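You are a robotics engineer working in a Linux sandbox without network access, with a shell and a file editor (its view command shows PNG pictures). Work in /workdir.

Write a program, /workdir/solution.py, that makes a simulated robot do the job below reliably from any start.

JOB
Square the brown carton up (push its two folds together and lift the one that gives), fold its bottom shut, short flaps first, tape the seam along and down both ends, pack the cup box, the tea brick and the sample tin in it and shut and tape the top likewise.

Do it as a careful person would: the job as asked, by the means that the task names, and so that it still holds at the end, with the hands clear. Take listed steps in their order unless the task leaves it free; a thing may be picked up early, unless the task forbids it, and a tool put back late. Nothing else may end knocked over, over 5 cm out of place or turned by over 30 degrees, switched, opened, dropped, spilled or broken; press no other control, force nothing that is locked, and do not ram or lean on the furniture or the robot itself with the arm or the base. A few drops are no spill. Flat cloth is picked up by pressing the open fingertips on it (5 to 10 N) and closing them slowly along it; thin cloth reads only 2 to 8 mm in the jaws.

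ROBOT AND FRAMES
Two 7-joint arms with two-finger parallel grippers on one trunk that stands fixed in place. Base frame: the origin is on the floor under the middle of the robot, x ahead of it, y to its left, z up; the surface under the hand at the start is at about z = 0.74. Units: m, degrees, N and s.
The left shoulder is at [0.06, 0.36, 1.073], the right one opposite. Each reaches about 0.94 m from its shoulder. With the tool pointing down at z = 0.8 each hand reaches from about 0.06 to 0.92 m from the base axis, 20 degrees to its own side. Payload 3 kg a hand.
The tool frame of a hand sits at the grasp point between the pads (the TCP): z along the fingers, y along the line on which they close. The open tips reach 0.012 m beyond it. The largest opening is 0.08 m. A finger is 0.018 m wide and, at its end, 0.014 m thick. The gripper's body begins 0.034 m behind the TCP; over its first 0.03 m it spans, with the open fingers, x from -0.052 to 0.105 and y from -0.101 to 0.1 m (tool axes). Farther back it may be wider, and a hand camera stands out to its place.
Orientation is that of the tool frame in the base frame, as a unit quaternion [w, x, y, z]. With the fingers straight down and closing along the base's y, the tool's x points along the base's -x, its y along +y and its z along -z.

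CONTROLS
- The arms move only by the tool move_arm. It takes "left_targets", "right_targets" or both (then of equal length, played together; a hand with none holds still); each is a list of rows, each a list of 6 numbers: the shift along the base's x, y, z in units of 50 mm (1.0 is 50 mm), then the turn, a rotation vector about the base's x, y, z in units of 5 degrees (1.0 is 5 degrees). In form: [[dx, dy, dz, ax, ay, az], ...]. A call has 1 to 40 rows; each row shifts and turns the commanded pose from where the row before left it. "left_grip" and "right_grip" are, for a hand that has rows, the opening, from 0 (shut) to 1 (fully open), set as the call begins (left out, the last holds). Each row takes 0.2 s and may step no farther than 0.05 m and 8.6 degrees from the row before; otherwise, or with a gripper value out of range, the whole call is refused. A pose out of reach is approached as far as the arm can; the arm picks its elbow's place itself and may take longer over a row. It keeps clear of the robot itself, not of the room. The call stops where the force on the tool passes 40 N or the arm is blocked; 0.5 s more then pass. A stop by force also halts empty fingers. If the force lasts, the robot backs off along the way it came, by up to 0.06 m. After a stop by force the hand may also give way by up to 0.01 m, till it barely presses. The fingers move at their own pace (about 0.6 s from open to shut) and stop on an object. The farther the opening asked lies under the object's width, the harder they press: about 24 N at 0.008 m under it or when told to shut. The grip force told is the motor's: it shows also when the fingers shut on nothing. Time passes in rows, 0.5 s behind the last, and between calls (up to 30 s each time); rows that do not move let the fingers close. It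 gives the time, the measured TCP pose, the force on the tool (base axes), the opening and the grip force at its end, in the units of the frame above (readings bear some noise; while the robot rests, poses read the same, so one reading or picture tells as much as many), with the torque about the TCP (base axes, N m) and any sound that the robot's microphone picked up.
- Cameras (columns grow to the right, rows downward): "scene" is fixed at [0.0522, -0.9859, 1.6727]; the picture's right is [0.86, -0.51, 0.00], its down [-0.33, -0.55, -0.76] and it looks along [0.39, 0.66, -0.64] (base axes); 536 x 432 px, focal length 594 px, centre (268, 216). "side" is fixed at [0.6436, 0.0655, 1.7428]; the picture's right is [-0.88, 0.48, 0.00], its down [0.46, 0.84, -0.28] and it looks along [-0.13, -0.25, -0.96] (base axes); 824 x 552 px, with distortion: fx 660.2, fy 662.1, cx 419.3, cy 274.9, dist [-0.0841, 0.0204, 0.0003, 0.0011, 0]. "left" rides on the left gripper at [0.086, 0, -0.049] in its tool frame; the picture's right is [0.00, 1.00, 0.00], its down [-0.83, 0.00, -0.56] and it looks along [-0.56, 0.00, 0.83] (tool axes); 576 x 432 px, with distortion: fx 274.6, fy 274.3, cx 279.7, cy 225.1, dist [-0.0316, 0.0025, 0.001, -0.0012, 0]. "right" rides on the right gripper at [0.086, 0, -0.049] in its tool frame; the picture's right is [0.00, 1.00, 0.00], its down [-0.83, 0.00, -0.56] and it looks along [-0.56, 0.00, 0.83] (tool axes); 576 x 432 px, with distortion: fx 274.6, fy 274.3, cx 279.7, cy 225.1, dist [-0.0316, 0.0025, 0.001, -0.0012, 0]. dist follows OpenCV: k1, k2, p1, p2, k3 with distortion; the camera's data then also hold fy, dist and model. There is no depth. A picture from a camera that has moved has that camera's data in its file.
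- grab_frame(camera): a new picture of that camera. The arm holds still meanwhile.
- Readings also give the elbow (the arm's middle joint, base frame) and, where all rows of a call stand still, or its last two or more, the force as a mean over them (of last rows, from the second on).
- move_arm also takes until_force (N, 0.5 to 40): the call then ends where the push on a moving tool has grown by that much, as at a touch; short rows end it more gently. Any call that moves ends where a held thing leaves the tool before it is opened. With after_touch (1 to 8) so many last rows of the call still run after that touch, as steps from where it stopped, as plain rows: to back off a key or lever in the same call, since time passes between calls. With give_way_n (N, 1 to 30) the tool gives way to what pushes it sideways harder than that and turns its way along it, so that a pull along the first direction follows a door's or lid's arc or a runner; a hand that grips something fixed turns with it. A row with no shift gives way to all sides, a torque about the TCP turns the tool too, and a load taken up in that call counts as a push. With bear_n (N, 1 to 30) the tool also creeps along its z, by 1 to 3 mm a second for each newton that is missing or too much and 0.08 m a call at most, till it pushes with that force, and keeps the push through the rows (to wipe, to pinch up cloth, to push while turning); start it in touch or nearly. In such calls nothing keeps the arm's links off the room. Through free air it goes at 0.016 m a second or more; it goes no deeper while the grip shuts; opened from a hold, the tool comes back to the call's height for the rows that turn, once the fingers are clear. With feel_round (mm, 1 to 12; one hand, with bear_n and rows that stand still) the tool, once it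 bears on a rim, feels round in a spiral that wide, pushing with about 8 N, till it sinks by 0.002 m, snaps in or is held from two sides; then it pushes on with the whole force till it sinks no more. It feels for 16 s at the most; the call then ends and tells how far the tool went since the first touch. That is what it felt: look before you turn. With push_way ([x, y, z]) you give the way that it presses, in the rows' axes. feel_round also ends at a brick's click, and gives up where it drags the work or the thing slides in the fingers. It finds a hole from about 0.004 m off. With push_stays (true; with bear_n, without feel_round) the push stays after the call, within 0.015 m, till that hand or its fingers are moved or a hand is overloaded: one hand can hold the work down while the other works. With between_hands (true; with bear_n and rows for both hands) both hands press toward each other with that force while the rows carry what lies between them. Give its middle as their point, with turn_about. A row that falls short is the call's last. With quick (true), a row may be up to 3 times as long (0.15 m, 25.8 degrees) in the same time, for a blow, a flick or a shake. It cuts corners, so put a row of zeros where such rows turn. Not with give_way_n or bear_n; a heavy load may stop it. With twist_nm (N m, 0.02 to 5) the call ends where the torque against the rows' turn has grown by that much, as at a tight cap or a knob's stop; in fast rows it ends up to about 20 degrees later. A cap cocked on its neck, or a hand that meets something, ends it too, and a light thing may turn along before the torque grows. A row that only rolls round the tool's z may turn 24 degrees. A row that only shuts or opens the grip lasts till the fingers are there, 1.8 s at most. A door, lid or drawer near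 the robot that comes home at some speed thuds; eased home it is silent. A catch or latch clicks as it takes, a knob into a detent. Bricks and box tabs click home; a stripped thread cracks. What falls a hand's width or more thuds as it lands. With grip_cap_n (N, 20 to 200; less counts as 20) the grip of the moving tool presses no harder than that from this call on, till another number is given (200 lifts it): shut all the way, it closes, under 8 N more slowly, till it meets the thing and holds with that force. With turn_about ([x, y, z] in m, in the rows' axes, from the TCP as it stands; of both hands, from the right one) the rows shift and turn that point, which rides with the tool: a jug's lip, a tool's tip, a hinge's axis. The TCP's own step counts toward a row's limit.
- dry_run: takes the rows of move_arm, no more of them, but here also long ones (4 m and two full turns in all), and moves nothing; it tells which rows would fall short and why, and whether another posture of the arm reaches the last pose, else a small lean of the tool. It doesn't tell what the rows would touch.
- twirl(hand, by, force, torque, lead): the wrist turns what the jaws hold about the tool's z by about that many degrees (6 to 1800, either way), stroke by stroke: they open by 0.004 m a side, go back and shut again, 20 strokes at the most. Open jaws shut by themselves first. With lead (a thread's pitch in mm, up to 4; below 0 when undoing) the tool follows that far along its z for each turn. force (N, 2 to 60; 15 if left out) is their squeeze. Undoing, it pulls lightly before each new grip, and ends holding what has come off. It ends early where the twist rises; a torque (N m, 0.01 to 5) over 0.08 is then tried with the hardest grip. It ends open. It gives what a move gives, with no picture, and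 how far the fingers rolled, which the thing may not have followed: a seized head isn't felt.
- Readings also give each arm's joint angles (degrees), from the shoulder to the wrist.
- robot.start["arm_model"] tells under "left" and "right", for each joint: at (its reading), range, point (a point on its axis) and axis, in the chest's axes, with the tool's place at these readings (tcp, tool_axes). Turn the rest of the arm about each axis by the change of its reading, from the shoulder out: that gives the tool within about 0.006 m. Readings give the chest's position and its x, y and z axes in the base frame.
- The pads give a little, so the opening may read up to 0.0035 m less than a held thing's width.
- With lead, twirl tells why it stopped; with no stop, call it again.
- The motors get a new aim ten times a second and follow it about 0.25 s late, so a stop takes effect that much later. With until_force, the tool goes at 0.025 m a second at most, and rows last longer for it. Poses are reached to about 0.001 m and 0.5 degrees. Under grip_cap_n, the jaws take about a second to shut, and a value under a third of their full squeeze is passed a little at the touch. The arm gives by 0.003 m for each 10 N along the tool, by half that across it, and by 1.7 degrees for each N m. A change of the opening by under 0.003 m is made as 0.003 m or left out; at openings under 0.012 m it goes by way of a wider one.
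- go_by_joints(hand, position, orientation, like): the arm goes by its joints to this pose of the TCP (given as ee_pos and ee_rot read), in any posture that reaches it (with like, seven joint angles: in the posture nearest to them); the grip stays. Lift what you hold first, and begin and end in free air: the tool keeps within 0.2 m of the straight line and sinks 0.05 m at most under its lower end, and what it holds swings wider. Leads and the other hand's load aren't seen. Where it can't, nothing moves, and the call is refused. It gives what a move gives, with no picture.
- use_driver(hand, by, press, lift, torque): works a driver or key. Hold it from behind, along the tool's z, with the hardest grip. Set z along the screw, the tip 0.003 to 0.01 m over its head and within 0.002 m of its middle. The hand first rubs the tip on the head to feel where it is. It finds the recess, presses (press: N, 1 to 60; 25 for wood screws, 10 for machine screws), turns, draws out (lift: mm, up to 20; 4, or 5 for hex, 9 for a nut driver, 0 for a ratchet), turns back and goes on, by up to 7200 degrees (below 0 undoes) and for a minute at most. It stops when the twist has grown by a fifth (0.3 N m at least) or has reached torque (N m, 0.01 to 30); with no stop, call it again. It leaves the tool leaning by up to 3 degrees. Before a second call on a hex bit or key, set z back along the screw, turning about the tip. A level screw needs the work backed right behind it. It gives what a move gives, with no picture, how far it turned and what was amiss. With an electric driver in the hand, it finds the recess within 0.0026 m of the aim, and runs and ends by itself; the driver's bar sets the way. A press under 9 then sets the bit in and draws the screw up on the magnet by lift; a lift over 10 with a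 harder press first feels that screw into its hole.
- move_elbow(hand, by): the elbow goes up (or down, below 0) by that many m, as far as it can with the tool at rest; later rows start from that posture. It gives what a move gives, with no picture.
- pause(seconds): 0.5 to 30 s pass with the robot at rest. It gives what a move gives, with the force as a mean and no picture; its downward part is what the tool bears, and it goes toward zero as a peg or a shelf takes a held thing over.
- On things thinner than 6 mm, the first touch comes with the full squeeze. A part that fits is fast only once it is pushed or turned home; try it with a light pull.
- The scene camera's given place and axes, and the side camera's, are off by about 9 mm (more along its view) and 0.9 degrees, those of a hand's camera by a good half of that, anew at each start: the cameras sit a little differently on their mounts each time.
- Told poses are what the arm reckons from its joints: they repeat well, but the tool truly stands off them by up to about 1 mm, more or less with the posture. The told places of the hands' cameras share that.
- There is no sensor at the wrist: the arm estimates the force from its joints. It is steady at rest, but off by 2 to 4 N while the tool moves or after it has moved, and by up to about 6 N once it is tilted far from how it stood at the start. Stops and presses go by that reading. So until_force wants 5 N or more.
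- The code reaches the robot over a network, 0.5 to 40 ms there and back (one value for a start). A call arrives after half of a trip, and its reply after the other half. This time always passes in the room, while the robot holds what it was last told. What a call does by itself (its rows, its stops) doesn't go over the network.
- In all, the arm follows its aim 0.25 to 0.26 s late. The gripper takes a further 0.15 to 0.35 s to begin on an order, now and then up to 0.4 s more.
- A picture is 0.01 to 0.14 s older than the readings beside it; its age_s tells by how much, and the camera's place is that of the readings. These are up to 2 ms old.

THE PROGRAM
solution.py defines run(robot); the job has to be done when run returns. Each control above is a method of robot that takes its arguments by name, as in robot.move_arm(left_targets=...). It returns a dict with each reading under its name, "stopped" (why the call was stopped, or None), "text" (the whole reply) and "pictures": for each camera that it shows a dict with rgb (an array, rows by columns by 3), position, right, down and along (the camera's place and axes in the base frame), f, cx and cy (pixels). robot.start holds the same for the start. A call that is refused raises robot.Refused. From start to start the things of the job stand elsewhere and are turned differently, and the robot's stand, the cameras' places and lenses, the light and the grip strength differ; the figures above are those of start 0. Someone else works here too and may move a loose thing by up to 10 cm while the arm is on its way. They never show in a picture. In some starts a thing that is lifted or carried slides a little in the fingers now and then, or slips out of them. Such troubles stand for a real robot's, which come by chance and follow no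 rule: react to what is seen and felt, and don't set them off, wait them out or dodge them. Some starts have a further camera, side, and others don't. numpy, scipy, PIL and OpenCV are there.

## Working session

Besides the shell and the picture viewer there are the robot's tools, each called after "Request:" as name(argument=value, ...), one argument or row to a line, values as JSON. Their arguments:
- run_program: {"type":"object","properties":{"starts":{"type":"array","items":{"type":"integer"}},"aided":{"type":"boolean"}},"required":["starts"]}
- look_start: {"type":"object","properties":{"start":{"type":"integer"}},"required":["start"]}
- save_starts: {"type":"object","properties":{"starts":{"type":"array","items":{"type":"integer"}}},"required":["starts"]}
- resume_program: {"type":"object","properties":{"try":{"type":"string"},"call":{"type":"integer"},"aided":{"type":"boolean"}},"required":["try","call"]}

Start 0 reads:
clock: 0.0
left_ee_pos: [0.6068, 0.2029, 1.0245]
left_ee_rot: [0.001, 0.0, 1.0, 0.0]
left_wrist_force: [0.0, 0.0, 0.0]
left_torque: [0.0, 0.0, 0.0]
left_grip_width: 0.08
left_grip_force: 0.0
left_joint angles: [11.1, 6.3, 5.1, 117.8, -0.7, 55.9, 16.5]
left_elbow: [0.172, 0.33, 1.378]
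right_ee_pos: [0.5726, -0.3457, 1.0565]
right_ee_rot: [0.0, 0.0, 1.0, 0.0]
right_wrist_force: [0.0, 0.0, 0.0]
right_torque: [0.0, 0.0, 0.0]
right_grip_width: 0.08
right_grip_force: 0.1
right_joint angles: [1.6, -5.0, 0.0, 126.7, 0.0, 58.3, 1.6]
right_elbow: [0.1149, -0.3579, 1.3951]
chest position: [-0.0, 0.0001, 1.0729]
chest axes: [[1.0, 0.0004, 0.0], [-0.0004, 1.0, 0.0], [0.0, 0.0, 1.0]]
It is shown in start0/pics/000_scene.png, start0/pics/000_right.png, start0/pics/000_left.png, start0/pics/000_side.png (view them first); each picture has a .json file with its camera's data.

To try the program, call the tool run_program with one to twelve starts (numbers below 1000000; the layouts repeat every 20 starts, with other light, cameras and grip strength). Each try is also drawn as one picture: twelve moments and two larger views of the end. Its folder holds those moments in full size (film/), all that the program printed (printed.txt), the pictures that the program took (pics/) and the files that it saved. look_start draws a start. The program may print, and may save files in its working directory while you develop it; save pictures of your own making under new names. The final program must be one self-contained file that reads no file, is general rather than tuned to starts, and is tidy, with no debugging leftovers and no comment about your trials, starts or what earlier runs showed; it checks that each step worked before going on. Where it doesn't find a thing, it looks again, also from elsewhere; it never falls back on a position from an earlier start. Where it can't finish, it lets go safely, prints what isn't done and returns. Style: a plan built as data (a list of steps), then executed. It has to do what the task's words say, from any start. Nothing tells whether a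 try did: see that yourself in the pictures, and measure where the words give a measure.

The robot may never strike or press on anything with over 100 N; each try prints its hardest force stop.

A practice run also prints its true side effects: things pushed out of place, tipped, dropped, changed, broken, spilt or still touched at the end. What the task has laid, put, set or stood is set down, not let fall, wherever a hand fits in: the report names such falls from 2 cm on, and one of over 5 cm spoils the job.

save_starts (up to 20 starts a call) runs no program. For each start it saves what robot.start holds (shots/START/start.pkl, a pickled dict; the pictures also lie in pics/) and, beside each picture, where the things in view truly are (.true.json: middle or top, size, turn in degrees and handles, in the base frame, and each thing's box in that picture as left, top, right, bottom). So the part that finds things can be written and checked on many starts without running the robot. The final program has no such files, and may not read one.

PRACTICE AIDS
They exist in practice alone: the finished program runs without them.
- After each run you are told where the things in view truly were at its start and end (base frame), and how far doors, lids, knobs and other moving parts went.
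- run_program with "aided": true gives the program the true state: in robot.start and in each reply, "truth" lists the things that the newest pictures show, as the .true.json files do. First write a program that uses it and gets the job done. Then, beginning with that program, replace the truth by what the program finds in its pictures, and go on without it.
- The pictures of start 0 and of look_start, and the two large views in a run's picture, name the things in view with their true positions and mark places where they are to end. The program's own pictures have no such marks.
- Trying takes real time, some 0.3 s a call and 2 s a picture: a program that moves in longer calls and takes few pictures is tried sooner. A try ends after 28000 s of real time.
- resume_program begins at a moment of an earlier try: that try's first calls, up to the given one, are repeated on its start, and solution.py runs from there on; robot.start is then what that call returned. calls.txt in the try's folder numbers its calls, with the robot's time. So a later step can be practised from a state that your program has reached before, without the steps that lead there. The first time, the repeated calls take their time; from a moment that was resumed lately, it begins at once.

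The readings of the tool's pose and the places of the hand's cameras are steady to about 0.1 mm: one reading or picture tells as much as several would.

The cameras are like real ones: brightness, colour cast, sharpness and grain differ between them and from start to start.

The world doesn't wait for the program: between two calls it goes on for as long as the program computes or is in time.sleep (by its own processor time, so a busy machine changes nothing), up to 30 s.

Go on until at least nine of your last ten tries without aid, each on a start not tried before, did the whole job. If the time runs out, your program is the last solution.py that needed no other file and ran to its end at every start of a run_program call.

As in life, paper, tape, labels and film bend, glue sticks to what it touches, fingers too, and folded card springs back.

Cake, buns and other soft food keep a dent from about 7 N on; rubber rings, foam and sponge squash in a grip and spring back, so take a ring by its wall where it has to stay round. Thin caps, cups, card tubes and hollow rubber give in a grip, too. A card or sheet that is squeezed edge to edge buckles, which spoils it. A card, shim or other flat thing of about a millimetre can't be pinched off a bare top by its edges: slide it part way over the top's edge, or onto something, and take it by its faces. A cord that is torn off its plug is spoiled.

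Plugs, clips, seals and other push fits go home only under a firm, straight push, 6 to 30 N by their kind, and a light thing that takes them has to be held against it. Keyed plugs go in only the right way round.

```bash
cd /workdir; ls -laR . | head -50; nproc; free -g; python3 -V
```

```text
.:
total 16
drwxr-xr-x  4 agent agent 4096 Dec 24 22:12 .
drwxr-xr-x 22 root  root  4096 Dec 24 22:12 ..
drwxr-xr-x  2 agent agent 4096 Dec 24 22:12 pics
drwxr-xr-x  3 agent agent 4096 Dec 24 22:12 start0

./pics:
total 8
drwxr-xr-x 2 agent agent 4096 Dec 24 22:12 .
drwxr-xr-x 4 agent agent 4096 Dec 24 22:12 ..

./start0:
total 12
drwxr-xr-x 3 agent agent 4096 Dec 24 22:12 .
drwxr-xr-x 4 agent agent 4096 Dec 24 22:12 ..
drwxr-xr-x 2 agent agent 4096 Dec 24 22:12 pics

./start0/pics:
total 1732
drwxr-xr-x 2 agent agent   4096 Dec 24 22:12 .
drwxr-xr-x 3 agent agent   4096 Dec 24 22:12 ..
-rw-r--r-- 1 agent agent    270 Jan  1  1970 000_left.json
-rw-r--r-- 1 agent agent 390152 Jan  1  1970 000_left.png
-rw-r--r-- 1 agent agent    275 Jan  1  1970 000_right.json
-rw-r--r-- 1 agent agent 312785 Jan  1  1970 000_right.png
-rw-r--r-- 1 agent agent    197 Jan  1  1970 000_scene.json
-rw-r--r-- 1 agent agent 400715 Jan  1  1970 000_scene.png
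-rw-r--r-- 1 agent agent    276 Jan  1  1970 000_side.json
-rw-r--r-- 1 agent agent 636792 Jan  1  1970 000_side.png
2
               total        used        free      shared  buff/cache   available
Mem:               3           0           3           0           0           3
Swap:              0           0           0
Python 3.13.15
```

View /workdir/start0/pics/000_scene.png

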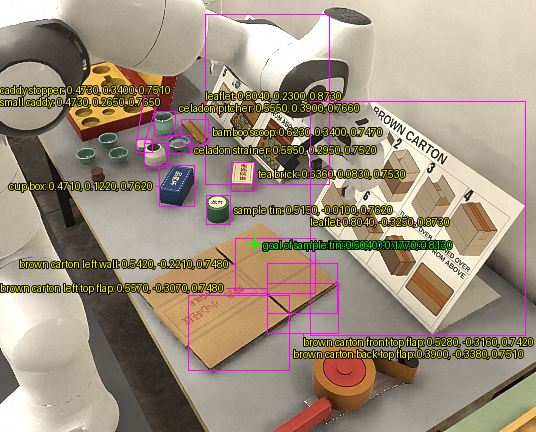

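View /workdir/start0/pics/000_side.png

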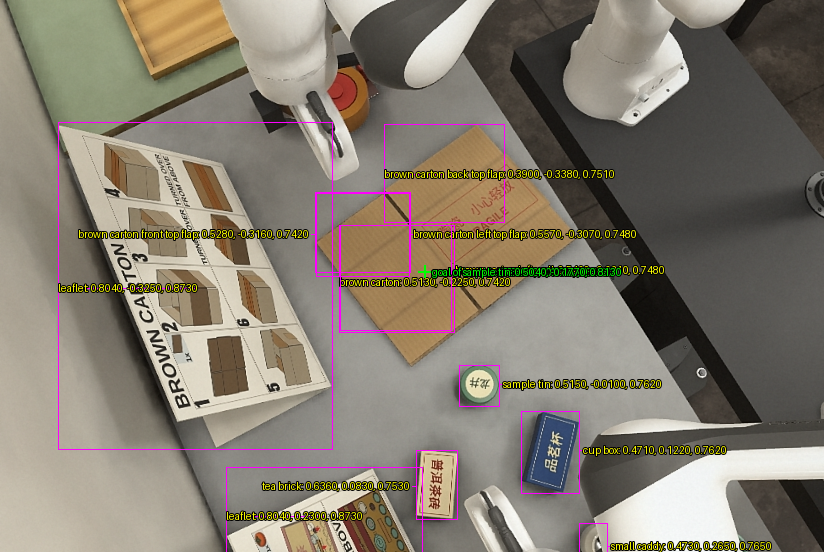

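View /workdir/start0/pics/000_left.png

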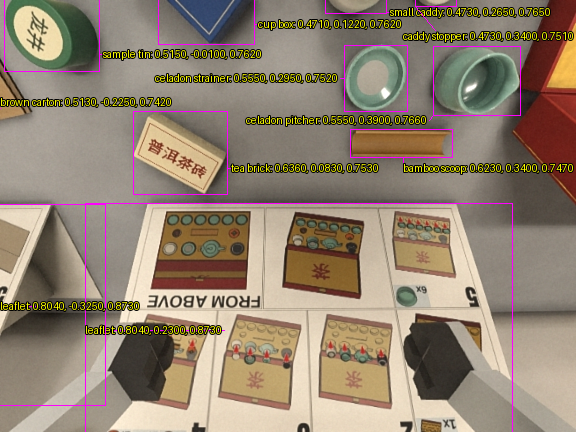

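View /workdir/start0/pics/000_right.png

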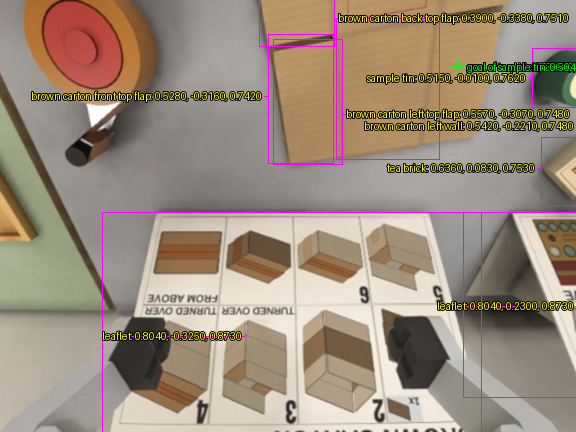

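Request:
save_starts(
  starts=[0,1,2,3,4,5,6,7,8,9,10,11,12,13,14,15,16,17,18,19],
)

```text
shots/0: start.pkl, pics/000_scene.true.json, pics/000_right.true.json, pics/000_left.true.json, pics/000_side.true.json
shots/1: start.pkl, pics/000_scene.true.json, pics/000_right.true.json, pics/000_left.true.json, pics/000_side.true.json
shots/2: start.pkl, pics/000_scene.true.json, pics/000_right.true.json, pics/000_left.true.json, pics/000_side.true.json
shots/3: start.pkl, pics/000_scene.true.json, pics/000_right.true.json, pics/000_left.true.json, pics/000_side.true.json
shots/4: start.pkl, pics/000_scene.true.json, pics/000_right.true.json, pics/000_left.true.json, pics/000_side.true.json
shots/5: start.pkl, pics/000_scene.true.json, pics/000_right.true.json, pics/000_left.true.json, pics/000_side.true.json
shots/6: start.pkl, pics/000_scene.true.json, pics/000_right.true.json, pics/000_left.true.json, pics/000_side.true.json
shots/7: start.pkl, pics/000_scene.true.json, pics/000_right.true.json, pics/000_left.true.json, pics/000_side.true.json
shots/8: start.pkl, pics/000_scene.true.json, pics/000_right.true.json, pics/000_left.true.json, pics/000_side.true.json
shots/9: start.pkl, pics/000_scene.true.json, pics/000_right.true.json, pics/000_left.true.json, pics/000_side.true.json
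shots/10: start.pkl, pics/000_scene.true.json, pics/000_right.true.json, pics/000_left.true.json, pics/000_side.true.json
shots/11: start.pkl, pics/000_scene.true.json, pics/000_right.true.json, pics/000_left.true.json, pics/000_side.true.json
shots/12: start.pkl, pics/000_scene.true.json, pics/000_right.true.json, pics/000_left.true.json, pics/000_side.true.json
shots/13: start.pkl, pics/000_scene.true.json, pics/000_right.true.json, pics/000_left.true.json, pics/000_side.true.json
shots/14: start.pkl, pics/000_scene.true.json, pics/000_right.true.json, pics/000_left.true.json, pics/000_side.true.json
shots/15: start.pkl, pics/000_scene.true.json, pics/000_right.true.json, pics/000_left.true.json, pics/000_side.true.json
shots/16: start.pkl, pics/000_scene.true.json, pics/000_right.true.json, pics/000_left.true.json, pics/000_side.true.json
shots/17: start.pkl, pics/000_scene.true.json, pics/000_right.true.json, pics/000_left.true.json, pics/000_side.true.json
shots/18: start.pkl, pics/000_scene.true.json, pics/000_right.true.json, pics/000_left.true.json, pics/000_side.true.json
shots/19: start.pkl, pics/000_scene.true.json, pics/000_right.true.json, pics/000_left.true.json, pics/000_side.true.json
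```

```bash
cd /workdir; cat start0/pics/*.json; pip list 2>/dev/null
```

```text
{"position": [0.5206, 0.2018, 1.0747], "right": [0.001, 1.0, 0.0], "down": [0.8257, -0.0009, 0.5642], "along": [0.5642, -0.0005, -0.8257], "f": 274.6, "cx": 279.7, "cy": 225.1, "fy": 274.3, "dist": [-0.0316, 0.0025, 0.001, -0.0012, 0], "model": "radial", "age_s": 0.035}{"position": [0.487, -0.3451, 1.1052], "right": [0.0005, 1.0, -0.0002], "down": [0.8264, -0.0004, 0.5631], "along": [0.5631, -0.0004, -0.8264], "f": 274.6, "cx": 279.7, "cy": 225.1, "fy": 274.3, "dist": [-0.0316, 0.0025, 0.001, -0.0012, 0], "model": "radial", "age_s": 0.027}{"position": [0.0522, -0.9859, 1.6727], "right": [0.8578, -0.514, 0.0], "down": [-0.3312, -0.5526, -0.7648], "along": [0.3932, 0.656, -0.6442], "f": 593.5, "cx": 268.0, "cy": 216.0, "age_s": 0.078}{"position": [0.6436, 0.0655, 1.7428], "right": [-0.8792, 0.4764, 0.0], "down": [0.4573, 0.8439, -0.2805], "along": [-0.1336, -0.2466, -0.9598], "f": 660.2, "cx": 419.3, "cy": 274.9, "fy": 662.1, "dist": [-0.0841, 0.0204, 0.0003, 0.0011, 0], "model": "radial", "age_s": 0.083}
```

```bash
cd /workdir; ls -R shots/0; for c in scene side right left; do echo == $c; cat shots/0/pics/000_$c.true.json; echo; done; python3 -c "
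import pickle
d=pickle.load(open('shots/0/start.pkl','rb'))
for k,v in d.items():
    if k!='pictures': print(k, v)
for k,v in d['pictures'].items(): print(k, {a:(b if a!='rgb' else b.shape) for a,b in v.items()})
"; python3 -c "
import numpy, scipy, cv2, PIL; print(numpy.__version__, scipy.__version__, cv2.__version__, PIL.__version__)
import matplotlib"
```

```text
shots/0:
pics
start.pkl

shots/0/pics:
000_left.json
000_left.png
000_left.true.json
000_right.json
000_right.png
000_right.true.json
000_scene.json
000_scene.png
000_scene.true.json
000_side.json
000_side.png
000_side.true.json
== scene
{"time_s": 0.0, "things": [{"name": "brown carton", "centre": [0.513, -0.225, 0.742], "size": [0.2, 0.111, 0.004], "yaw": -171.0, "tilt": 0, "foot_top_z": [0.74, 0.743]}, {"name": "cup box", "centre": [0.471, 0.122, 0.762], "size": [0.1, 0.054, 0.044], "yaw": -135.0, "tilt": 0, "foot_top_z": [0.74, 0.784], "box": [159, 165, 194, 206]}, {"name": "brown carton inside", "top": [0.504, -0.177, 0.813], "size": [0.188, 0.128], "yaw": -171.0}, {"name": "tea brick", "centre": [0.636, 0.083, 0.753], "size": [0.09, 0.052, 0.026], "yaw": 57.0, "tilt": 0, "foot_top_z": [0.74, 0.766], "box": [231, 162, 254, 191]}, {"name": "sample tin", "centre": [0.515, -0.01, 0.762], "size": [0.055, 0.055, 0.044], "yaw": -36.0, "tilt": 0, "foot_top_z": [0.74, 0.784], "box": [206, 195, 230, 224]}, {"name": "leaflet", "centre": [0.804, 0.23, 0.873], "size": [0.42, 0.193, 0.265], "yaw": -90.0, "tilt": 0, "foot_top_z": [0.74, 1.005], "box": [205, 14, 329, 184]}, {"name": "celadon strainer", "centre": [0.555, 0.295, 0.752], "size": [0.059, 0.059, 0.024], "yaw": 90.0, "tilt": 0, "foot_top_z": [0.74, 0.764], "box": [168, 135, 190, 153]}, {"name": "small caddy", "centre": [0.473, 0.265, 0.765], "size": [0.055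, 0.055, 0.05], "yaw": 90.0, "tilt": 0, "foot_top_z": [0.74, 0.79], "box": [144, 143, 166, 167]}, {"name": "bamboo scoop", "centre": [0.623, 0.34, 0.747], "size": [0.11, 0.03, 0.015], "yaw": -90.0, "tilt": 0, "foot_top_z": [0.74, 0.755], "box": [181, 119, 208, 144]}, {"name": "brown carton left top flap", "centre": [0.557, -0.307, 0.748], "handles": [[0.561, -0.334, 0.748]], "moves": "turns", "axis": [0.99, 0.16, -0.03], "pivot": [0.551, -0.272, 0.748], "now": 0.0, "shut_open": [90.0, 0.0], "box": [267, 263, 337, 313]}, {"name": "brown carton front top flap", "centre": [0.528, -0.316, 0.742], "handles": [[0.532, -0.342, 0.742]], "moves": "turns", "axis": [-0.99, -0.16, 0.0], "pivot": [0.522, -0.28, 0.742], "now": 0.0, "shut_open": [90.0, 0.0], "box": [267, 283, 338, 333]}, {"name": "leaflet", "centre": [0.804, -0.325, 0.873], "size": [0.42, 0.193, 0.265], "yaw": -90.0, "tilt": 0, "foot_top_z": [0.74, 1.005], "box": [310, 101, 525, 335]}, {"name": "celadon pitcher", "centre": [0.555, 0.39, 0.766], "size": [0.058, 0.058, 0.052], "yaw": -90.0, "tilt": 0, "foot_top_z": [0.74, 0.792], "box": [154, 111, 175, 136]}, {"name": "caddy stopper", "centre": [0.473, 0.34, 0.751], "size": [0.041, 0.041, 0.022], "yaw": 90.0, "tilt": 0, "foot_top_z": [0.74, 0.762], "box": [136, 139, 152, 152]}, {"name": "brown carton left wall", "centre": [0.542, -0.221, 0.748], "moves": "turns", "axis": [-0.16, 0.99, 0.0], "pivot": [0.473, -0.232, 0.749], "now": 2.0, "shut_open": [90.0, 0.0], "box": [235, 238, 315, 293]}, {"name": "brown carton back top flap", "centre": [0.39, -0.338, 0.751], "handles": [[0.394, -0.365, 0.751]], "moves": "turns", "axis": [0.99, 0.16, 0.0], "pivot": [0.384, -0.303, 0.751], "now": 0.0, "shut_open": [90.0, 0.0], "box": [188, 295, 289, 370]}]}
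== side
{"time_s": 0.0, "things": [{"name": "brown carton", "centre": [0.513, -0.225, 0.742], "size": [0.2, 0.111, 0.004], "yaw": -171.0, "tilt": 0, "foot_top_z": [0.74, 0.743], "box": [339, 225, 454, 332]}, {"name": "cup box", "centre": [0.471, 0.122, 0.762], "size": [0.1, 0.054, 0.044], "yaw": -135.0, "tilt": 0, "foot_top_z": [0.74, 0.784], "box": [521, 411, 579, 493]}, {"name": "brown carton inside", "top": [0.504, -0.177, 0.813], "size": [0.188, 0.128], "yaw": -171.0}, {"name": "tea brick", "centre": [0.636, 0.083, 0.753], "size": [0.09, 0.052, 0.026], "yaw": 57.0, "tilt": 0, "foot_top_z": [0.74, 0.766], "box": [416, 450, 457, 519]}, {"name": "sample tin", "centre": [0.515, -0.01, 0.762], "size": [0.055, 0.055, 0.044], "yaw": -36.0, "tilt": 0, "foot_top_z": [0.74, 0.784], "box": [459, 365, 499, 406]}, {"name": "leaflet", "centre": [0.804, 0.23, 0.873], "size": [0.42, 0.193, 0.265], "yaw": -90.0, "tilt": 0, "foot_top_z": [0.74, 1.005], "box": [226, 467, 422, 566]}, {"name": "celadon strainer", "centre": [0.555, 0.295, 0.752], "size": [0.059, 0.059, 0.024], "yaw": 90.0, "tilt": 0, "foot_top_z": [0.74, 0.764]}, {"name": "small caddy", "centre": [0.473, 0.265, 0.765], "size": [0.055, 0.055, 0.05], "yaw": 90.0, "tilt": 0, "foot_top_z": [0.74, 0.79], "box": [579, 523, 607, 565]}, {"name": "bamboo scoop", "centre": [0.623, 0.34, 0.747], "size": [0.11, 0.03, 0.015], "yaw": -90.0, "tilt": 0, "foot_top_z": [0.74, 0.755]}, {"name": "brown carton left top flap", "centre": [0.557, -0.307, 0.748], "handles": [[0.561, -0.334, 0.748]], "moves": "turns", "axis": [0.99, 0.16, -0.03], "pivot": [0.551, -0.272, 0.748], "now": 0.0, "shut_open": [90.0, 0.0], "box": [316, 193, 409, 276]}, {"name": "brown carton front top flap", "centre": [0.528, -0.316, 0.742], "handles": [[0.532, -0.342, 0.742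]], "moves": "turns", "axis": [-0.99, -0.16, 0.0], "pivot": [0.522, -0.28, 0.742], "now": 0.0, "shut_open": [90.0, 0.0], "box": [315, 192, 410, 272]}, {"name": "leaflet", "centre": [0.804, -0.325, 0.873], "size": [0.42, 0.193, 0.265], "yaw": -90.0, "tilt": 0, "foot_top_z": [0.74, 1.005], "box": [58, 122, 332, 449]}, {"name": "celadon pitcher", "centre": [0.555, 0.39, 0.766], "size": [0.058, 0.058, 0.052], "yaw": -90.0, "tilt": 0, "foot_top_z": [0.74, 0.792]}, {"name": "caddy stopper", "centre": [0.473, 0.34, 0.751], "size": [0.041, 0.041, 0.022], "yaw": 90.0, "tilt": 0, "foot_top_z": [0.74, 0.762]}, {"name": "brown carton left wall", "centre": [0.542, -0.221, 0.748], "moves": "turns", "axis": [-0.16, 0.99, 0.0], "pivot": [0.473, -0.232, 0.749], "now": 2.0, "shut_open": [90.0, 0.0], "box": [340, 225, 451, 330]}, {"name": "brown carton back top flap", "centre": [0.39, -0.338, 0.751], "handles": [[0.394, -0.365, 0.751]], "moves": "turns", "axis": [0.99, 0.16, 0.0], "pivot": [0.384, -0.303, 0.751], "now": 0.0, "shut_open": [90.0, 0.0], "box": [384, 124, 504, 222]}]}
== right
{"time_s": 0.0, "things": [{"name": "brown carton", "centre": [0.513, -0.225, 0.742], "size": [0.2, 0.111, 0.004], "yaw": -171.0, "tilt": 0, "foot_top_z": [0.74, 0.743]}, {"name": "cup box", "centre": [0.471, 0.122, 0.762], "size": [0.1, 0.054, 0.044], "yaw": -135.0, "tilt": 0, "foot_top_z": [0.74, 0.784]}, {"name": "brown carton inside", "top": [0.504, -0.177, 0.813], "size": [0.188, 0.128], "yaw": -171.0}, {"name": "tea brick", "centre": [0.636, 0.083, 0.753], "size": [0.09, 0.052, 0.026], "yaw": 57.0, "tilt": 0, "foot_top_z": [0.74, 0.766], "box": [541, 137, 585, 205]}, {"name": "sample tin", "centre": [0.515, -0.01, 0.762], "size": [0.055, 0.055, 0.044], "yaw": -36.0, "tilt": 0, "foot_top_z": [0.74,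 0.784], "box": [532, 48, 583, 107]}, {"name": "leaflet", "centre": [0.804, 0.23, 0.873], "size": [0.42, 0.193, 0.265], "yaw": -90.0, "tilt": 0, "foot_top_z": [0.74, 1.005], "box": [463, 212, 585, 397]}, {"name": "celadon strainer", "centre": [0.555, 0.295, 0.752], "size": [0.059, 0.059, 0.024], "yaw": 90.0, "tilt": 0, "foot_top_z": [0.74, 0.764]}, {"name": "small caddy", "centre": [0.473, 0.265, 0.765], "size": [0.055, 0.055, 0.05], "yaw": 90.0, "tilt": 0, "foot_top_z": [0.74, 0.79]}, {"name": "bamboo scoop", "centre": [0.623, 0.34, 0.747], "size": [0.11, 0.03, 0.015], "yaw": -90.0, "tilt": 0, "foot_top_z": [0.74, 0.755]}, {"name": "brown carton left top flap", "centre": [0.557, -0.307, 0.748], "handles": [[0.561, -0.334, 0.748]], "moves": "turns", "axis": [0.99, 0.16, -0.03], "pivot": [0.551, -0.272, 0.748], "now": 0.0, "shut_open": [90.0, 0.0], "box": [273, 39, 342, 164]}, {"name": "brown carton front top flap", "centre": [0.528, -0.316, 0.742], "handles": [[0.532, -0.342, 0.742]], "moves": "turns", "axis": [-0.99, -0.16, 0.0], "pivot": [0.522, -0.28, 0.742], "now": 0.0, "shut_open": [90.0, 0.0], "box": [268, 34, 333, 163]}, {"name": "leaflet", "centre": [0.804, -0.325, 0.873], "size": [0.42, 0.193, 0.265], "yaw": -90.0, "tilt": 0, "foot_top_z": [0.74, 1.005], "box": [102, 212, 481, 457]}, {"name": "celadon pitcher", "centre": [0.555, 0.39, 0.766], "size": [0.058, 0.058, 0.052], "yaw": -90.0, "tilt": 0, "foot_top_z": [0.74, 0.792]}, {"name": "caddy stopper", "centre": [0.473, 0.34, 0.751], "size": [0.041, 0.041, 0.022], "yaw": 90.0, "tilt": 0, "foot_top_z": [0.74, 0.762]}, {"name": "brown carton left wall", "centre": [0.542, -0.221, 0.748], "moves": "turns", "axis": [-0.16, 0.99, 0.0], "pivot": [0.473, -0.232, 0.749], "now": 2.0, "shut_open": [90.0, 0.0], "box": [336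, 18, 439, 159]}, {"name": "brown carton back top flap", "centre": [0.39, -0.338, 0.751], "handles": [[0.394, -0.365, 0.751]], "moves": "turns", "axis": [0.99, 0.16, 0.0], "pivot": [0.384, -0.303, 0.751], "now": 0.0, "shut_open": [90.0, 0.0], "box": [259, -9, 334, 46]}]}
== left
{"time_s": 0.0, "things": [{"name": "brown carton", "centre": [0.513, -0.225, 0.742], "size": [0.2, 0.111, 0.004], "yaw": -171.0, "tilt": 0, "foot_top_z": [0.74, 0.743], "box": [-24, 124, -17, 129]}, {"name": "cup box", "centre": [0.471, 0.122, 0.762], "size": [0.1, 0.054, 0.044], "yaw": -135.0, "tilt": 0, "foot_top_z": [0.74, 0.784], "box": [158, -9, 254, 44]}, {"name": "brown carton inside", "top": [0.504, -0.177, 0.813], "size": [0.188, 0.128], "yaw": -171.0}, {"name": "tea brick", "centre": [0.636, 0.083, 0.753], "size": [0.09, 0.052, 0.026], "yaw": 57.0, "tilt": 0, "foot_top_z": [0.74, 0.766], "box": [133, 111, 227, 194]}, {"name": "sample tin", "centre": [0.515, -0.01, 0.762], "size": [0.055, 0.055, 0.044], "yaw": -36.0, "tilt": 0, "foot_top_z": [0.74, 0.784], "box": [4, -7, 99, 71]}, {"name": "leaflet", "centre": [0.804, 0.23, 0.873], "size": [0.42, 0.193, 0.265], "yaw": -90.0, "tilt": 0, "foot_top_z": [0.74, 1.005], "box": [85, 203, 512, 458]}, {"name": "celadon strainer", "centre": [0.555, 0.295, 0.752], "size": [0.059, 0.059, 0.024], "yaw": 90.0, "tilt": 0, "foot_top_z": [0.74, 0.764], "box": [344, 45, 407, 111]}, {"name": "small caddy", "centre": [0.473, 0.265, 0.765], "size": [0.055, 0.055, 0.05], "yaw": 90.0, "tilt": 0, "foot_top_z": [0.74, 0.79], "box": [325, -9, 386, 13]}, {"name": "bamboo scoop", "centre": [0.623, 0.34, 0.747], "size": [0.11, 0.03, 0.015], "yaw": -90.0, "tilt": 0, "foot_top_z": [0.74, 0.755], "box": [350, 129, 452, 157]}, {"name": "brown carton left top flap", "centre":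 [0.557, -0.307, 0.748], "handles": [[0.561, -0.334, 0.748]], "moves": "turns", "axis": [0.99, 0.16, -0.03], "pivot": [0.551, -0.272, 0.748], "now": 0.0, "shut_open": [90.0, 0.0]}, {"name": "brown carton front top flap", "centre": [0.528, -0.316, 0.742], "handles": [[0.532, -0.342, 0.742]], "moves": "turns", "axis": [-0.99, -0.16, 0.0], "pivot": [0.522, -0.28, 0.742], "now": 0.0, "shut_open": [90.0, 0.0]}, {"name": "leaflet", "centre": [0.804, -0.325, 0.873], "size": [0.42, 0.193, 0.265], "yaw": -90.0, "tilt": 0, "foot_top_z": [0.74, 1.005], "box": [-28, 204, 105, 405]}, {"name": "celadon pitcher", "centre": [0.555, 0.39, 0.766], "size": [0.058, 0.058, 0.052], "yaw": -90.0, "tilt": 0, "foot_top_z": [0.74, 0.792], "box": [433, 46, 520, 115]}, {"name": "caddy stopper", "centre": [0.473, 0.34, 0.751], "size": [0.041, 0.041, 0.022], "yaw": 90.0, "tilt": 0, "foot_top_z": [0.74, 0.762], "box": [415, -7, 456, 6]}, {"name": "brown carton left wall", "centre": [0.542, -0.221, 0.748], "moves": "turns", "axis": [-0.16, 0.99, 0.0], "pivot": [0.473, -0.232, 0.749], "now": 2.0, "shut_open": [90.0, 0.0]}, {"name": "brown carton back top flap", "centre": [0.39, -0.338, 0.751], "handles": [[0.394, -0.365, 0.751]], "moves": "turns", "axis": [0.99, 0.16, 0.0], "pivot": [0.384, -0.303, 0.751], "now": 0.0, "shut_open": [90.0, 0.0]}]}
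stopped None
text clock: 0.0
left_ee_pos: [0.6068, 0.2029, 1.0245]
left_ee_rot: [0.001, 0.0, 1.0, 0.0]
left_wrist_force: [0.0, 0.0, 0.0]
left_torque: [0.0, 0.0, 0.0]
left_grip_width: 0.08
left_grip_force: 0.0
left_joint angles: [11.1, 6.3, 5.1, 117.8, -0.7, 55.9, 16.5]
left_elbow: [0.172, 0.33, 1.378]
right_ee_pos: [0.5726, -0.3457, 1.0565]
right_ee_rot: [0.0, 0.0, 1.0, 0.0]
right_wrist_force: [0.0, 0.0, 0.0]
right_torque: [0.0, 0.0, 0.0]
right_grip_width: 0.08
right_grip_force: 0.1
right_joint angles: [1.6, -5.0, 0.0, 126.7, 0.0, 58.3, 1.6]
right_elbow: [0.1149, -0.3579, 1.3951]
chest position: [-0.0, 0.0001, 1.0729]
chest axes: [[1.0, 0.0004, 0.0], [-0.0004, 1.0, 0.0], [0.0, 0.0, 1.0]]
clock 0.0
left_ee_pos [0.6068, 0.2029, 1.0245]
left_ee_rot [0.001, 0.0, 1.0, 0.0]
left_wrist_force [0.0, 0.0, 0.0]
left_torque [0.0, 0.0, 0.0]
left_grip_width 0.08
left_grip_force 0.0
left_joint angles [11.1, 6.3, 5.1, 117.8, -0.7, 55.9, 16.5]
left_elbow [0.172, 0.33, 1.378]
right_ee_pos [0.5726, -0.3457, 1.0565]
right_ee_rot [0.0, 0.0, 1.0, 0.0]
right_wrist_force [0.0, 0.0, 0.0]
right_torque [0.0, 0.0, 0.0]
right_grip_width 0.08
right_grip_force 0.1
right_joint angles [1.6, -5.0, 0.0, 126.7, 0.0, 58.3, 1.6]
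right_elbow [0.1149, -0.3579, 1.3951]
chest position [-0.0, 0.0001, 1.0729]
chest axes [[1.0, 0.0004, 0.0], [-0.0004, 1.0, 0.0], [0.0, 0.0, 1.0]]
arm_model {'left': {'at': [11.15, 6.26, 5.05, 117.8, -0.68, 55.89, 16.52], 'range': [[-164.0, 164.0], [-99.0, 99.0], [-164.0, 164.0], [6.0, 174.0], [-164.0, 164.0], [-33.0, 179.0], [-209.0, 119.0]], 'point': [[0.06, 0.36, 0.0], [0.06, 0.36, 0.0], [0.0938, 0.3533, 0.3141], [0.1726, 0.3304, 0.3051], [0.5221, 0.2276, 0.1585], [0.5221, 0.2276, 0.1585], [0.6066, 0.2025, 0.0516]], 'axis': [[0.0, 0.0, -1.0], [0.1933, 0.9811, 0.0], [-0.1071, 0.0211, -0.994], [0.2785, 0.9604, -0.0096], [-0.7943, 0.2359, 0.5598], [0.2849, 0.9586, 0.0003], [-0.0012, 0.0001, 1.0]], 'slides': [False, False, False, False, False, False, False], 'tcp': [0.6067, 0.2025, -0.0484], 'tool_axes': [[-1.0, 0.0005, -0.0012], [0.0005, 1.0, -0.0001], [0.0012, -0.0001, -1.0]]}, 'right': {'at': [1.59, -5.01, -0.02, 126.68, 0.0, 58.32, 1.57], 'range': [[-164.0, 164.0], [-99.0, 99.0], [-164.0, 164.0], [6.0, 174.0], [-164.0, 164.0], [-33.0, 179.0], [-209.0, 119.0]], 'point': [[0.06, -0.36, 0.0], [0.06, -0.36, 0.0], [0.0324, -0.3608, 0.3148], [0.1146, -0.3585, 0.322], [0.4846, -0.3484, 0.1906], [0.4846, -0.3484, 0.1906], [0.5726, -0.3459, 0.0836]], 'axis': [[0.0, 0.0, 1.0], [-0.0277, 0.9996, 0.0], [-0.0872, -0.0024, 0.9962], [-0.0274, 0.9996, 0.0], [0.8507, 0.0233, -0.5251], [-0.0274, 0.9996, 0.0001], [0.0002, 0.0001, -1.0]], 'slides': [False, False, False, False, False, False, False], 'tcp': [0.5726, -0.3459, -0.0164], 'tool_axes': [[-1.0, 0.0, -0.0002], [0.0, 1.0, 0.0001], [0.0002, 0.0001, -1.0]]}}
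scene {'position': array([ 0.0522, -0.9859,  1.6727]), 'right': array([ 0.8578, -0.514 ,  0.    ]), 'down': array([-0.3312, -0.5526, -0.7648]), 'along': array([ 0.3932,  0.656 , -0.6442]), 'f': 593.5, 'cx': 268.0, 'cy': 216.0, 'age_s': 0.078, 'rgb': (432, 536, 3)}
right {'position': array([ 0.487 , -0.3451,  1.1052]), 'right': array([ 5.e-04,  1.e+00, -2.e-04]), 'down': array([ 8.264e-01, -4.000e-04,  5.631e-01]), 'along': array([ 5.631e-01, -4.000e-04, -8.264e-01]), 'f': 274.6, 'cx': 279.7, 'cy': 225.1, 'fy': 274.3, 'dist': array([-0.0316,  0.0025,  0.001 , -0.0012,  0.    ]), 'model': 'radial', 'age_s': 0.027, 'rgb': (432, 576, 3)}
left {'position': array([0.5206, 0.2018, 1.0747]), 'right': array([0.001, 1.   , 0.   ]), 'down': array([ 0.8257, -0.0009,  0.5642]), 'along': array([ 5.642e-01, -5.000e-04, -8.257e-01]), 'f': 274.6, 'cx': 279.7, 'cy': 225.1, 'fy': 274.3, 'dist': array([-0.0316,  0.0025,  0.001 , -0.0012,  0.    ]), 'model': 'radial', 'age_s': 0.035, 'rgb': (432, 576, 3)}
side {'position': array([0.6436, 0.0655, 1.7428]), 'right': array([-0.8792,  0.4764,  0.    ]), 'down': array([ 0.4573,  0.8439, -0.2805]), 'along': array([-0.1336, -0.2466, -0.9598]), 'f': 660.2, 'cx': 419.3, 'cy': 274.9, 'fy': 662.1, 'dist': array([-0.0841,  0.0204,  0.0003,  0.0011,  0.    ]), 'model': 'radial', 'age_s': 0.083, 'rgb': (552, 824, 3)}
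2.3.5 1.16.1 4.12.0 12.3.0Traceback (most recent call last):
  File "<string>", line 3, in <module>
    import matplotlib
ModuleNotFoundError: No module named 'matplotlib'
```

```bash
cd /workdir; mkdir -p tmp; cat > tmp/sheet.py <<'E'
import pickle,cv2,numpy as np,json,glob
ims=[]
for s in range(20):
    d=pickle.load(open(f'shots/{s}/start.pkl','rb'))
    im=d['pictures']['scene']['rgb'][:,:,::-1].copy()
    cv2.putText(im,str(s),(5,25),0,1,(0,255,255),2)
    ims.append(im)
    T={}
    for f in glob.glob(f'shots/{s}/pics/*.true.json'):
        for t in json.load(open(f))['things']:
            T[t['name']+(str(t['centre'][1]>0) if t['name']=='leaflet' else '')]=t
    print(s,list(d['pictures']),d['left_ee_pos'],d['right_ee_pos'],d['chest position'],d['pictures']['scene']['position'])
    for k in T:
        if 'flap' in k or 'wall' in k or 'celadon' in k or 'caddy' in k or 'scoop' in k: continue
        t=T[k];print('    ',k,t.get('centre',t.get('top')),t.get('size'),t.get('yaw'))
for j in range(0,20,6):
    x=ims[j:j+6]
    while len(x)<6:x.append(ims[0]*0)
    cv2.imwrite(f'tmp/sheet{j//6}.png',np.vstack([np.hstack(x[:3]),np.hstack(x[3:])]))
E
python3 tmp/sheet.py
```

```text
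0 ['scene', 'right', 'left', 'side'] [0.6068, 0.2029, 1.0245] [0.5726, -0.3457, 1.0565] [-0.0, 0.0001, 1.0729] [ 0.0522 -0.9859  1.6727]
     brown carton [0.513, -0.225, 0.742] [0.2, 0.111, 0.004] -171.0
     cup box [0.471, 0.122, 0.762] [0.1, 0.054, 0.044] -135.0
     brown carton inside [0.504, -0.177, 0.813] [0.188, 0.128] -171.0
     tea brick [0.636, 0.083, 0.753] [0.09, 0.052, 0.026] 57.0
     sample tin [0.515, -0.01, 0.762] [0.055, 0.055, 0.044] -36.0
     leafletTrue [0.804, 0.23, 0.873] [0.42, 0.193, 0.265] -90.0
     leafletFalse [0.804, -0.325, 0.873] [0.42, 0.193, 0.265] -90.0
1 ['scene', 'right', 'left', 'side'] [0.612, 0.313, 1.0508] [0.4927, -0.1689, 1.0178] [0.0, -0.0001, 1.0731] [ 0.1439 -0.841   1.6492]
     brown carton [0.546, -0.034, 0.742] [0.2, 0.111, 0.004] -115.0
     cup box [0.459, 0.288, 0.762] [0.1, 0.054, 0.044] 7.0
     brown carton inside [0.501, -0.014, 0.813] [0.188, 0.128] -115.0
     tea brick [0.612, 0.246, 0.753] [0.09, 0.052, 0.026] 105.0
     sample tin [0.501, 0.175, 0.762] [0.055, 0.055, 0.044] 63.0
2 ['scene', 'right', 'left', 'side'] [0.6667, 0.1331, 0.9914] [0.4072, -0.3328, 0.992] [-0.0003, 0.0, 1.0729] [0.1246 0.2372 1.597 ]
     brown carton [0.546, -0.23, 0.742] [0.2, 0.111, 0.004] -164.0
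     cup box [0.606, -0.028, 0.762] [0.1, 0.054, 0.044] -166.0
     brown carton inside [0.533, -0.182, 0.813] [0.188, 0.128] -164.0
     tea brick [0.457, -0.019, 0.753] [0.09, 0.052, 0.026] -98.0
     sample tin [0.467, 0.099, 0.762] [0.055, 0.055, 0.044] 72.0
     leafletTrue [0.854, 0.23, 0.873] [0.42, 0.193, 0.265] -90.0
3 ['scene', 'right', 'left', 'side'] [0.5357, 0.4182, 1.0365] [0.6438, -0.1479, 1.0306] [-0.0001, -0.0001, 1.073] [ 0.2525 -0.6011  1.347 ]
     brown carton [0.537, 0.001, 0.742] [0.2, 0.111, 0.004] -110.0
     cup box [0.384, 0.186, 0.762] [0.1, 0.054, 0.044] 69.0
     brown carton inside [0.491, 0.018, 0.813] [0.188, 0.128] -110.0
     tea brick [0.489, 0.195, 0.753] [0.09, 0.052, 0.026] -63.0
     sample tin [0.638, 0.195, 0.762] [0.055, 0.055, 0.044] 50.0
     leafletFalse [0.829, -0.107, 0.873] [0.42, 0.193, 0.265] -102.0
4 ['scene', 'right', 'left', 'side'] [0.5678, 0.1239, 0.9727] [0.477, -0.3265, 1.0169] [-0.0, 0.0002, 1.073] [ 0.2865 -0.8207  1.3847]
     brown carton [0.436, -0.173, 0.742] [0.2, 0.111, 0.004] -62.0
     cup box [0.354, 0.088, 0.762] [0.1, 0.054, 0.044] -161.0
     brown carton inside [0.392, -0.196, 0.813] [0.188, 0.128] -62.0
     tea brick [0.478, 0.023, 0.753] [0.09, 0.052, 0.026] 61.0
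     sample tin [0.589, 0.126, 0.762] [0.055, 0.055, 0.044] 29.0
     red tape gun [0.521, -0.528, 0.769] [0.307, 0.125, 0.058] 16.0
5 ['scene', 'right', 'left', 'side'] [0.4579, 0.3979, 1.0705] [0.6727, -0.1512, 1.0777] [0.0001, 0.0002, 1.0728] [0.0319 0.6804 1.3905]
     brown carton [0.433, 0.02, 0.742] [0.2, 0.111, 0.004] -72.0
     cup box [0.402, 0.328, 0.762] [0.1, 0.054, 0.044] -169.0
     brown carton inside [0.386, 0.005, 0.813] [0.188, 0.128] -72.0
     tea brick [0.498, 0.201, 0.753] [0.09, 0.052, 0.026] -138.0
     sample tin [0.643, 0.142, 0.762] [0.055, 0.055, 0.044] -63.0
     leafletFalse [0.776, -0.161, 0.873] [0.42, 0.193, 0.265] -99.0
     clay lid rest [0.32, 0.425, 0.753] [0.034, 0.034, 0.026] 90.0
6 ['scene', 'right', 'left', 'side'] [0.5918, 0.1701, 0.9912] [0.4627, -0.2615, 1.0191] [-0.0001, 0.0001, 1.0731] [ 0.0792 -0.7612  1.3837]
     brown carton [0.387, -0.196, 0.742] [0.2, 0.111, 0.004] -69.0
     cup box [0.391, 0.144, 0.762] [0.1, 0.054, 0.044] -85.0
     brown carton inside [0.34, -0.214, 0.813] [0.188, 0.128] -69.0
     tea brick [0.484, 0.025, 0.753] [0.09, 0.052, 0.026] 131.0
     sample tin [0.585, 0.166, 0.762] [0.055, 0.055, 0.044] -101.0
     leafletTrue [0.804, 0.23, 0.873] [0.42, 0.193, 0.265] -90.0
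7 ['scene', 'right', 'left', 'side'] [0.6125, 0.1466, 1.0458] [0.5313, -0.2564, 0.9816] [0.0001, 0.0001, 1.073] [ 0.1896 -0.7315  1.3501]
     brown carton [0.553, -0.133, 0.742] [0.2, 0.111, 0.004] -88.0
     cup box [0.451, 0.045, 0.762] [0.1, 0.054, 0.044] 121.0
     brown carton inside [0.504, -0.135, 0.813] [0.188, 0.128] -88.0
     tea brick [0.56, 0.068, 0.753] [0.09, 0.052, 0.026] -93.0
     sample tin [0.645, 0.033, 0.762] [0.055, 0.055, 0.044] -83.0
     red tape gun [0.553, -0.468, 0.769] [0.307, 0.125, 0.058] 6.0
8 ['scene', 'right', 'left', 'side'] [0.4292, 0.3251, 1.0363] [0.4819, -0.0539, 0.9892] [-0.0, 0.0001, 1.073] [-0.0041  0.6341  1.324 ]
     brown carton [0.483, 0.077, 0.742] [0.2, 0.111, 0.004] -83.0
     cup box [0.354, 0.257, 0.762] [0.1, 0.054, 0.044] 41.0
     brown carton inside [0.434, 0.071, 0.813] [0.188, 0.128] -83.0
     tea brick [0.47, 0.273, 0.753] [0.09, 0.052, 0.026] 115.0
     sample tin [0.657, 0.276, 0.762] [0.055, 0.055, 0.044] -41.0
     clay lid rest [0.37, 0.425, 0.753] [0.034, 0.034, 0.026] 90.0
9 ['scene', 'right', 'left', 'side'] [0.5328, 0.2653, 1.0395] [0.6059, -0.1665, 1.0536] [0.0002, -0.0002, 1.0729] [ 0.1459 -0.8111  1.7915]
     brown carton [0.494, -0.016, 0.742] [0.2, 0.111, 0.004] -83.0
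     cup box [0.445, 0.173, 0.762] [0.1, 0.054, 0.044] -141.0
     brown carton inside [0.444, -0.021, 0.813] [0.188, 0.128] -83.0
     tea brick [0.65, 0.197, 0.753] [0.09, 0.052, 0.026] 31.0
     sample tin [0.755, 0.118, 0.762] [0.055, 0.055, 0.044] -88.0
     clay lid rest [0.42, 0.375, 0.753] [0.034, 0.034, 0.026] 90.0
10 ['scene', 'right', 'left', 'side'] [0.4805, 0.0657, 1.0236] [0.4523, -0.3195, 0.9784] [0.0, 0.0002, 1.0729] [ 0.0053 -0.6367  1.5003]
     brown carton [0.517, -0.262, 0.742] [0.2, 0.111, 0.004] -91.0
     cup box [0.328, 0.006, 0.762] [0.1, 0.054, 0.044] -3.0
     brown carton inside [0.468, -0.261, 0.813] [0.188, 0.128] -91.0
     tea brick [0.51, 0.041, 0.753] [0.09, 0.052, 0.026] -78.0
     sample tin [0.609, -0.065, 0.762] [0.055, 0.055, 0.044] 31.0
11 ['scene', 'right', 'left', 'side'] [0.405, 0.0672, 1.0733] [0.5201, -0.4465, 1.0117] [-0.0001, -0.0002, 1.0729] [ 0.0472 -0.67    1.4734]
     brown carton [0.501, -0.207, 0.742] [0.2, 0.111, 0.004] -127.0
     cup box [0.354, 0.072, 0.762] [0.1, 0.054, 0.044] 87.0
     brown carton inside [0.461, -0.177, 0.813] [0.188, 0.128] -127.0
     tea brick [0.503, -0.024, 0.753] [0.09, 0.052, 0.026] 109.0
     sample tin [0.626, -0.018, 0.762] [0.055, 0.055, 0.044] 88.0
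     red tape gun [0.465, -0.579, 0.769] [0.307, 0.125, 0.058] 11.0
     leafletFalse [0.762, -0.331, 0.873] [0.42, 0.193, 0.265] -88.0
12 ['scene', 'right', 'left', 'side'] [0.6285, 0.1656, 1.005] [0.5686, -0.3452, 1.0049] [-0.0001, 0.0001, 1.073] [0.3813 0.8102 1.6861]
     brown carton [0.48, -0.124, 0.742] [0.2, 0.111, 0.004] 12.0
     cup box [0.399, 0.124, 0.762] [0.1, 0.054, 0.044] 77.0
     brown carton inside [0.49, -0.172, 0.813] [0.188, 0.128] 12.0
     tea brick [0.494, 0.164, 0.753] [0.09, 0.052, 0.026] -94.0
     sample tin [0.687, 0.106, 0.762] [0.055, 0.055, 0.044] -46.0
     red tape gun [0.536, -0.42, 0.769] [0.307, 0.125, 0.058] 24.0
     leafletTrue [0.854, 0.33, 0.873] [0.42, 0.193, 0.265] -90.0
13 ['scene', 'right', 'left', 'side'] [0.5441, 0.0955, 0.9862] [0.4207, -0.3153, 1.0453] [0.0001, -0.0002, 1.0729] [0.1239 0.206  1.6082]
     brown carton [0.484, -0.242, 0.742] [0.2, 0.111, 0.004] -135.0
     cup box [0.355, 0.09, 0.762] [0.1, 0.054, 0.044] 20.0
     brown carton inside [0.449, -0.207, 0.813] [0.188, 0.128] -135.0
     tea brick [0.525, -0.01, 0.753] [0.09, 0.052, 0.026] 78.0
     sample tin [0.53, 0.101, 0.762] [0.055, 0.055, 0.044] 121.0
     leafletTrue [0.804, 0.18, 0.873] [0.42, 0.193, 0.265] -90.0
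14 ['scene', 'right', 'left', 'side'] [0.572, 0.3917, 1.048] [0.5025, -0.1815, 1.0253] [-0.0002, -0.0001, 1.0728] [0.858  0.4578 1.6118]
     brown carton [0.601, -0.07, 0.742] [0.2, 0.111, 0.004] -146.0
     cup box [0.435, 0.171, 0.762] [0.1, 0.054, 0.044] -105.0
     brown carton inside [0.573, -0.029, 0.813] [0.188, 0.128] -146.0
     tea brick [0.55, 0.175, 0.753] [0.09, 0.052, 0.026] -93.0
     sample tin [0.643, 0.28, 0.762] [0.055, 0.055, 0.044] 3.0
15 ['scene', 'right', 'left', 'side'] [0.4864, 0.3006, 1.0034] [0.407, -0.0541, 1.0565] [-0.0001, 0.0, 1.0731] [ 0.2209 -0.5885  1.405 ]
     brown carton [0.5, 0.002, 0.742] [0.2, 0.111, 0.004] -93.0
     cup box [0.567, 0.316, 0.762] [0.1, 0.054, 0.044] -6.0
     brown carton inside [0.451, 0.004, 0.813] [0.188, 0.128] -93.0
     tea brick [0.655, 0.188, 0.753] [0.09, 0.052, 0.026] 141.0
     sample tin [0.442, 0.283, 0.762] [0.055, 0.055, 0.044] 162.0
     clay lid rest [0.37, 0.425, 0.753] [0.034, 0.034, 0.026] 90.0
16 ['scene', 'right', 'left', 'side'] [0.5232, 0.1219, 1.0497] [0.5461, -0.3031, 0.9768] [-0.0001, 0.0001, 1.0731] [ 0.0271 -0.6919  1.465 ]
     brown carton [0.52, -0.174, 0.742] [0.2, 0.111, 0.004] -98.0
     cup box [0.353, 0.086, 0.762] [0.1, 0.054, 0.044] -70.0
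     brown carton inside [0.471, -0.167, 0.813] [0.188, 0.128] -98.0
     tea brick [0.613, 0.02, 0.753] [0.09, 0.052, 0.026] 73.0
     sample tin [0.452, 0.018, 0.762] [0.055, 0.055, 0.044] 172.0
     leafletFalse [0.769, -0.379, 0.873] [0.42, 0.193, 0.265] -95.0
17 ['scene', 'right', 'left', 'side'] [0.5811, 0.2168, 0.9863] [0.6221, -0.2893, 1.0485] [-0.0001, 0.0001, 1.0729] [ 0.2518 -0.6899  1.467 ]
     brown carton [0.519, -0.177, 0.742] [0.2, 0.111, 0.004] -64.0
     cup box [0.431, 0.084, 0.762] [0.1, 0.054, 0.044] 130.0
     brown carton inside [0.475, -0.198, 0.813] [0.188, 0.128] -64.0
     tea brick [0.554, 0.016, 0.753] [0.09, 0.052, 0.026] -135.0
     sample tin [0.579, 0.175, 0.762] [0.055, 0.055, 0.044] 173.0
     leafletTrue [0.854, 0.23, 0.873] [0.42, 0.193, 0.265] -90.0
     leafletFalse [0.846, -0.219, 0.873] [0.42, 0.193, 0.265] -87.0
     clay lid rest [0.37, 0.275, 0.753] [0.034, 0.034, 0.026] 90.0
18 ['scene', 'right', 'left', 'side'] [0.5012, 0.2007, 1.0563] [0.4668, -0.2915, 0.9839] [0.0001, 0.0, 1.0729] [-1.0000e-03 -6.2860e-01  1.4118e+00]
     brown carton [0.468, -0.164, 0.742] [0.2, 0.111, 0.004] -106.0
     cup box [0.339, 0.02, 0.762] [0.1, 0.054, 0.044] -39.0
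     brown carton inside [0.42, -0.151, 0.813] [0.188, 0.128] -106.0
     tea brick [0.48, 0.138, 0.753] [0.09, 0.052, 0.026] 42.0
     sample tin [0.621, 0.141, 0.762] [0.055, 0.055, 0.044] 28.0
19 ['scene', 'right', 'left', 'side'] [0.6308, 0.2743, 1.0151] [0.5583, -0.1777, 0.9912] [-0.0, -0.0001, 1.0729] [ 0.323  -0.6879  1.578 ]
     brown carton [0.523, -0.061, 0.742] [0.2, 0.111, 0.004] -117.0
     cup box [0.414, 0.185, 0.762] [0.1, 0.054, 0.044] 170.0
     brown carton inside [0.478, -0.039, 0.813] [0.188, 0.128] -117.0
     tea brick [0.332, 0.087, 0.753] [0.09, 0.052, 0.026] -7.0
     sample tin [0.326, -0.005, 0.762] [0.055, 0.055, 0.044] -34.0
     leafletTrue [0.804, 0.33, 0.873] [0.42, 0.193, 0.265] -90.0
     leafletFalse [0.773, -0.254, 0.873] [0.42, 0.193, 0.265] -88.0
```

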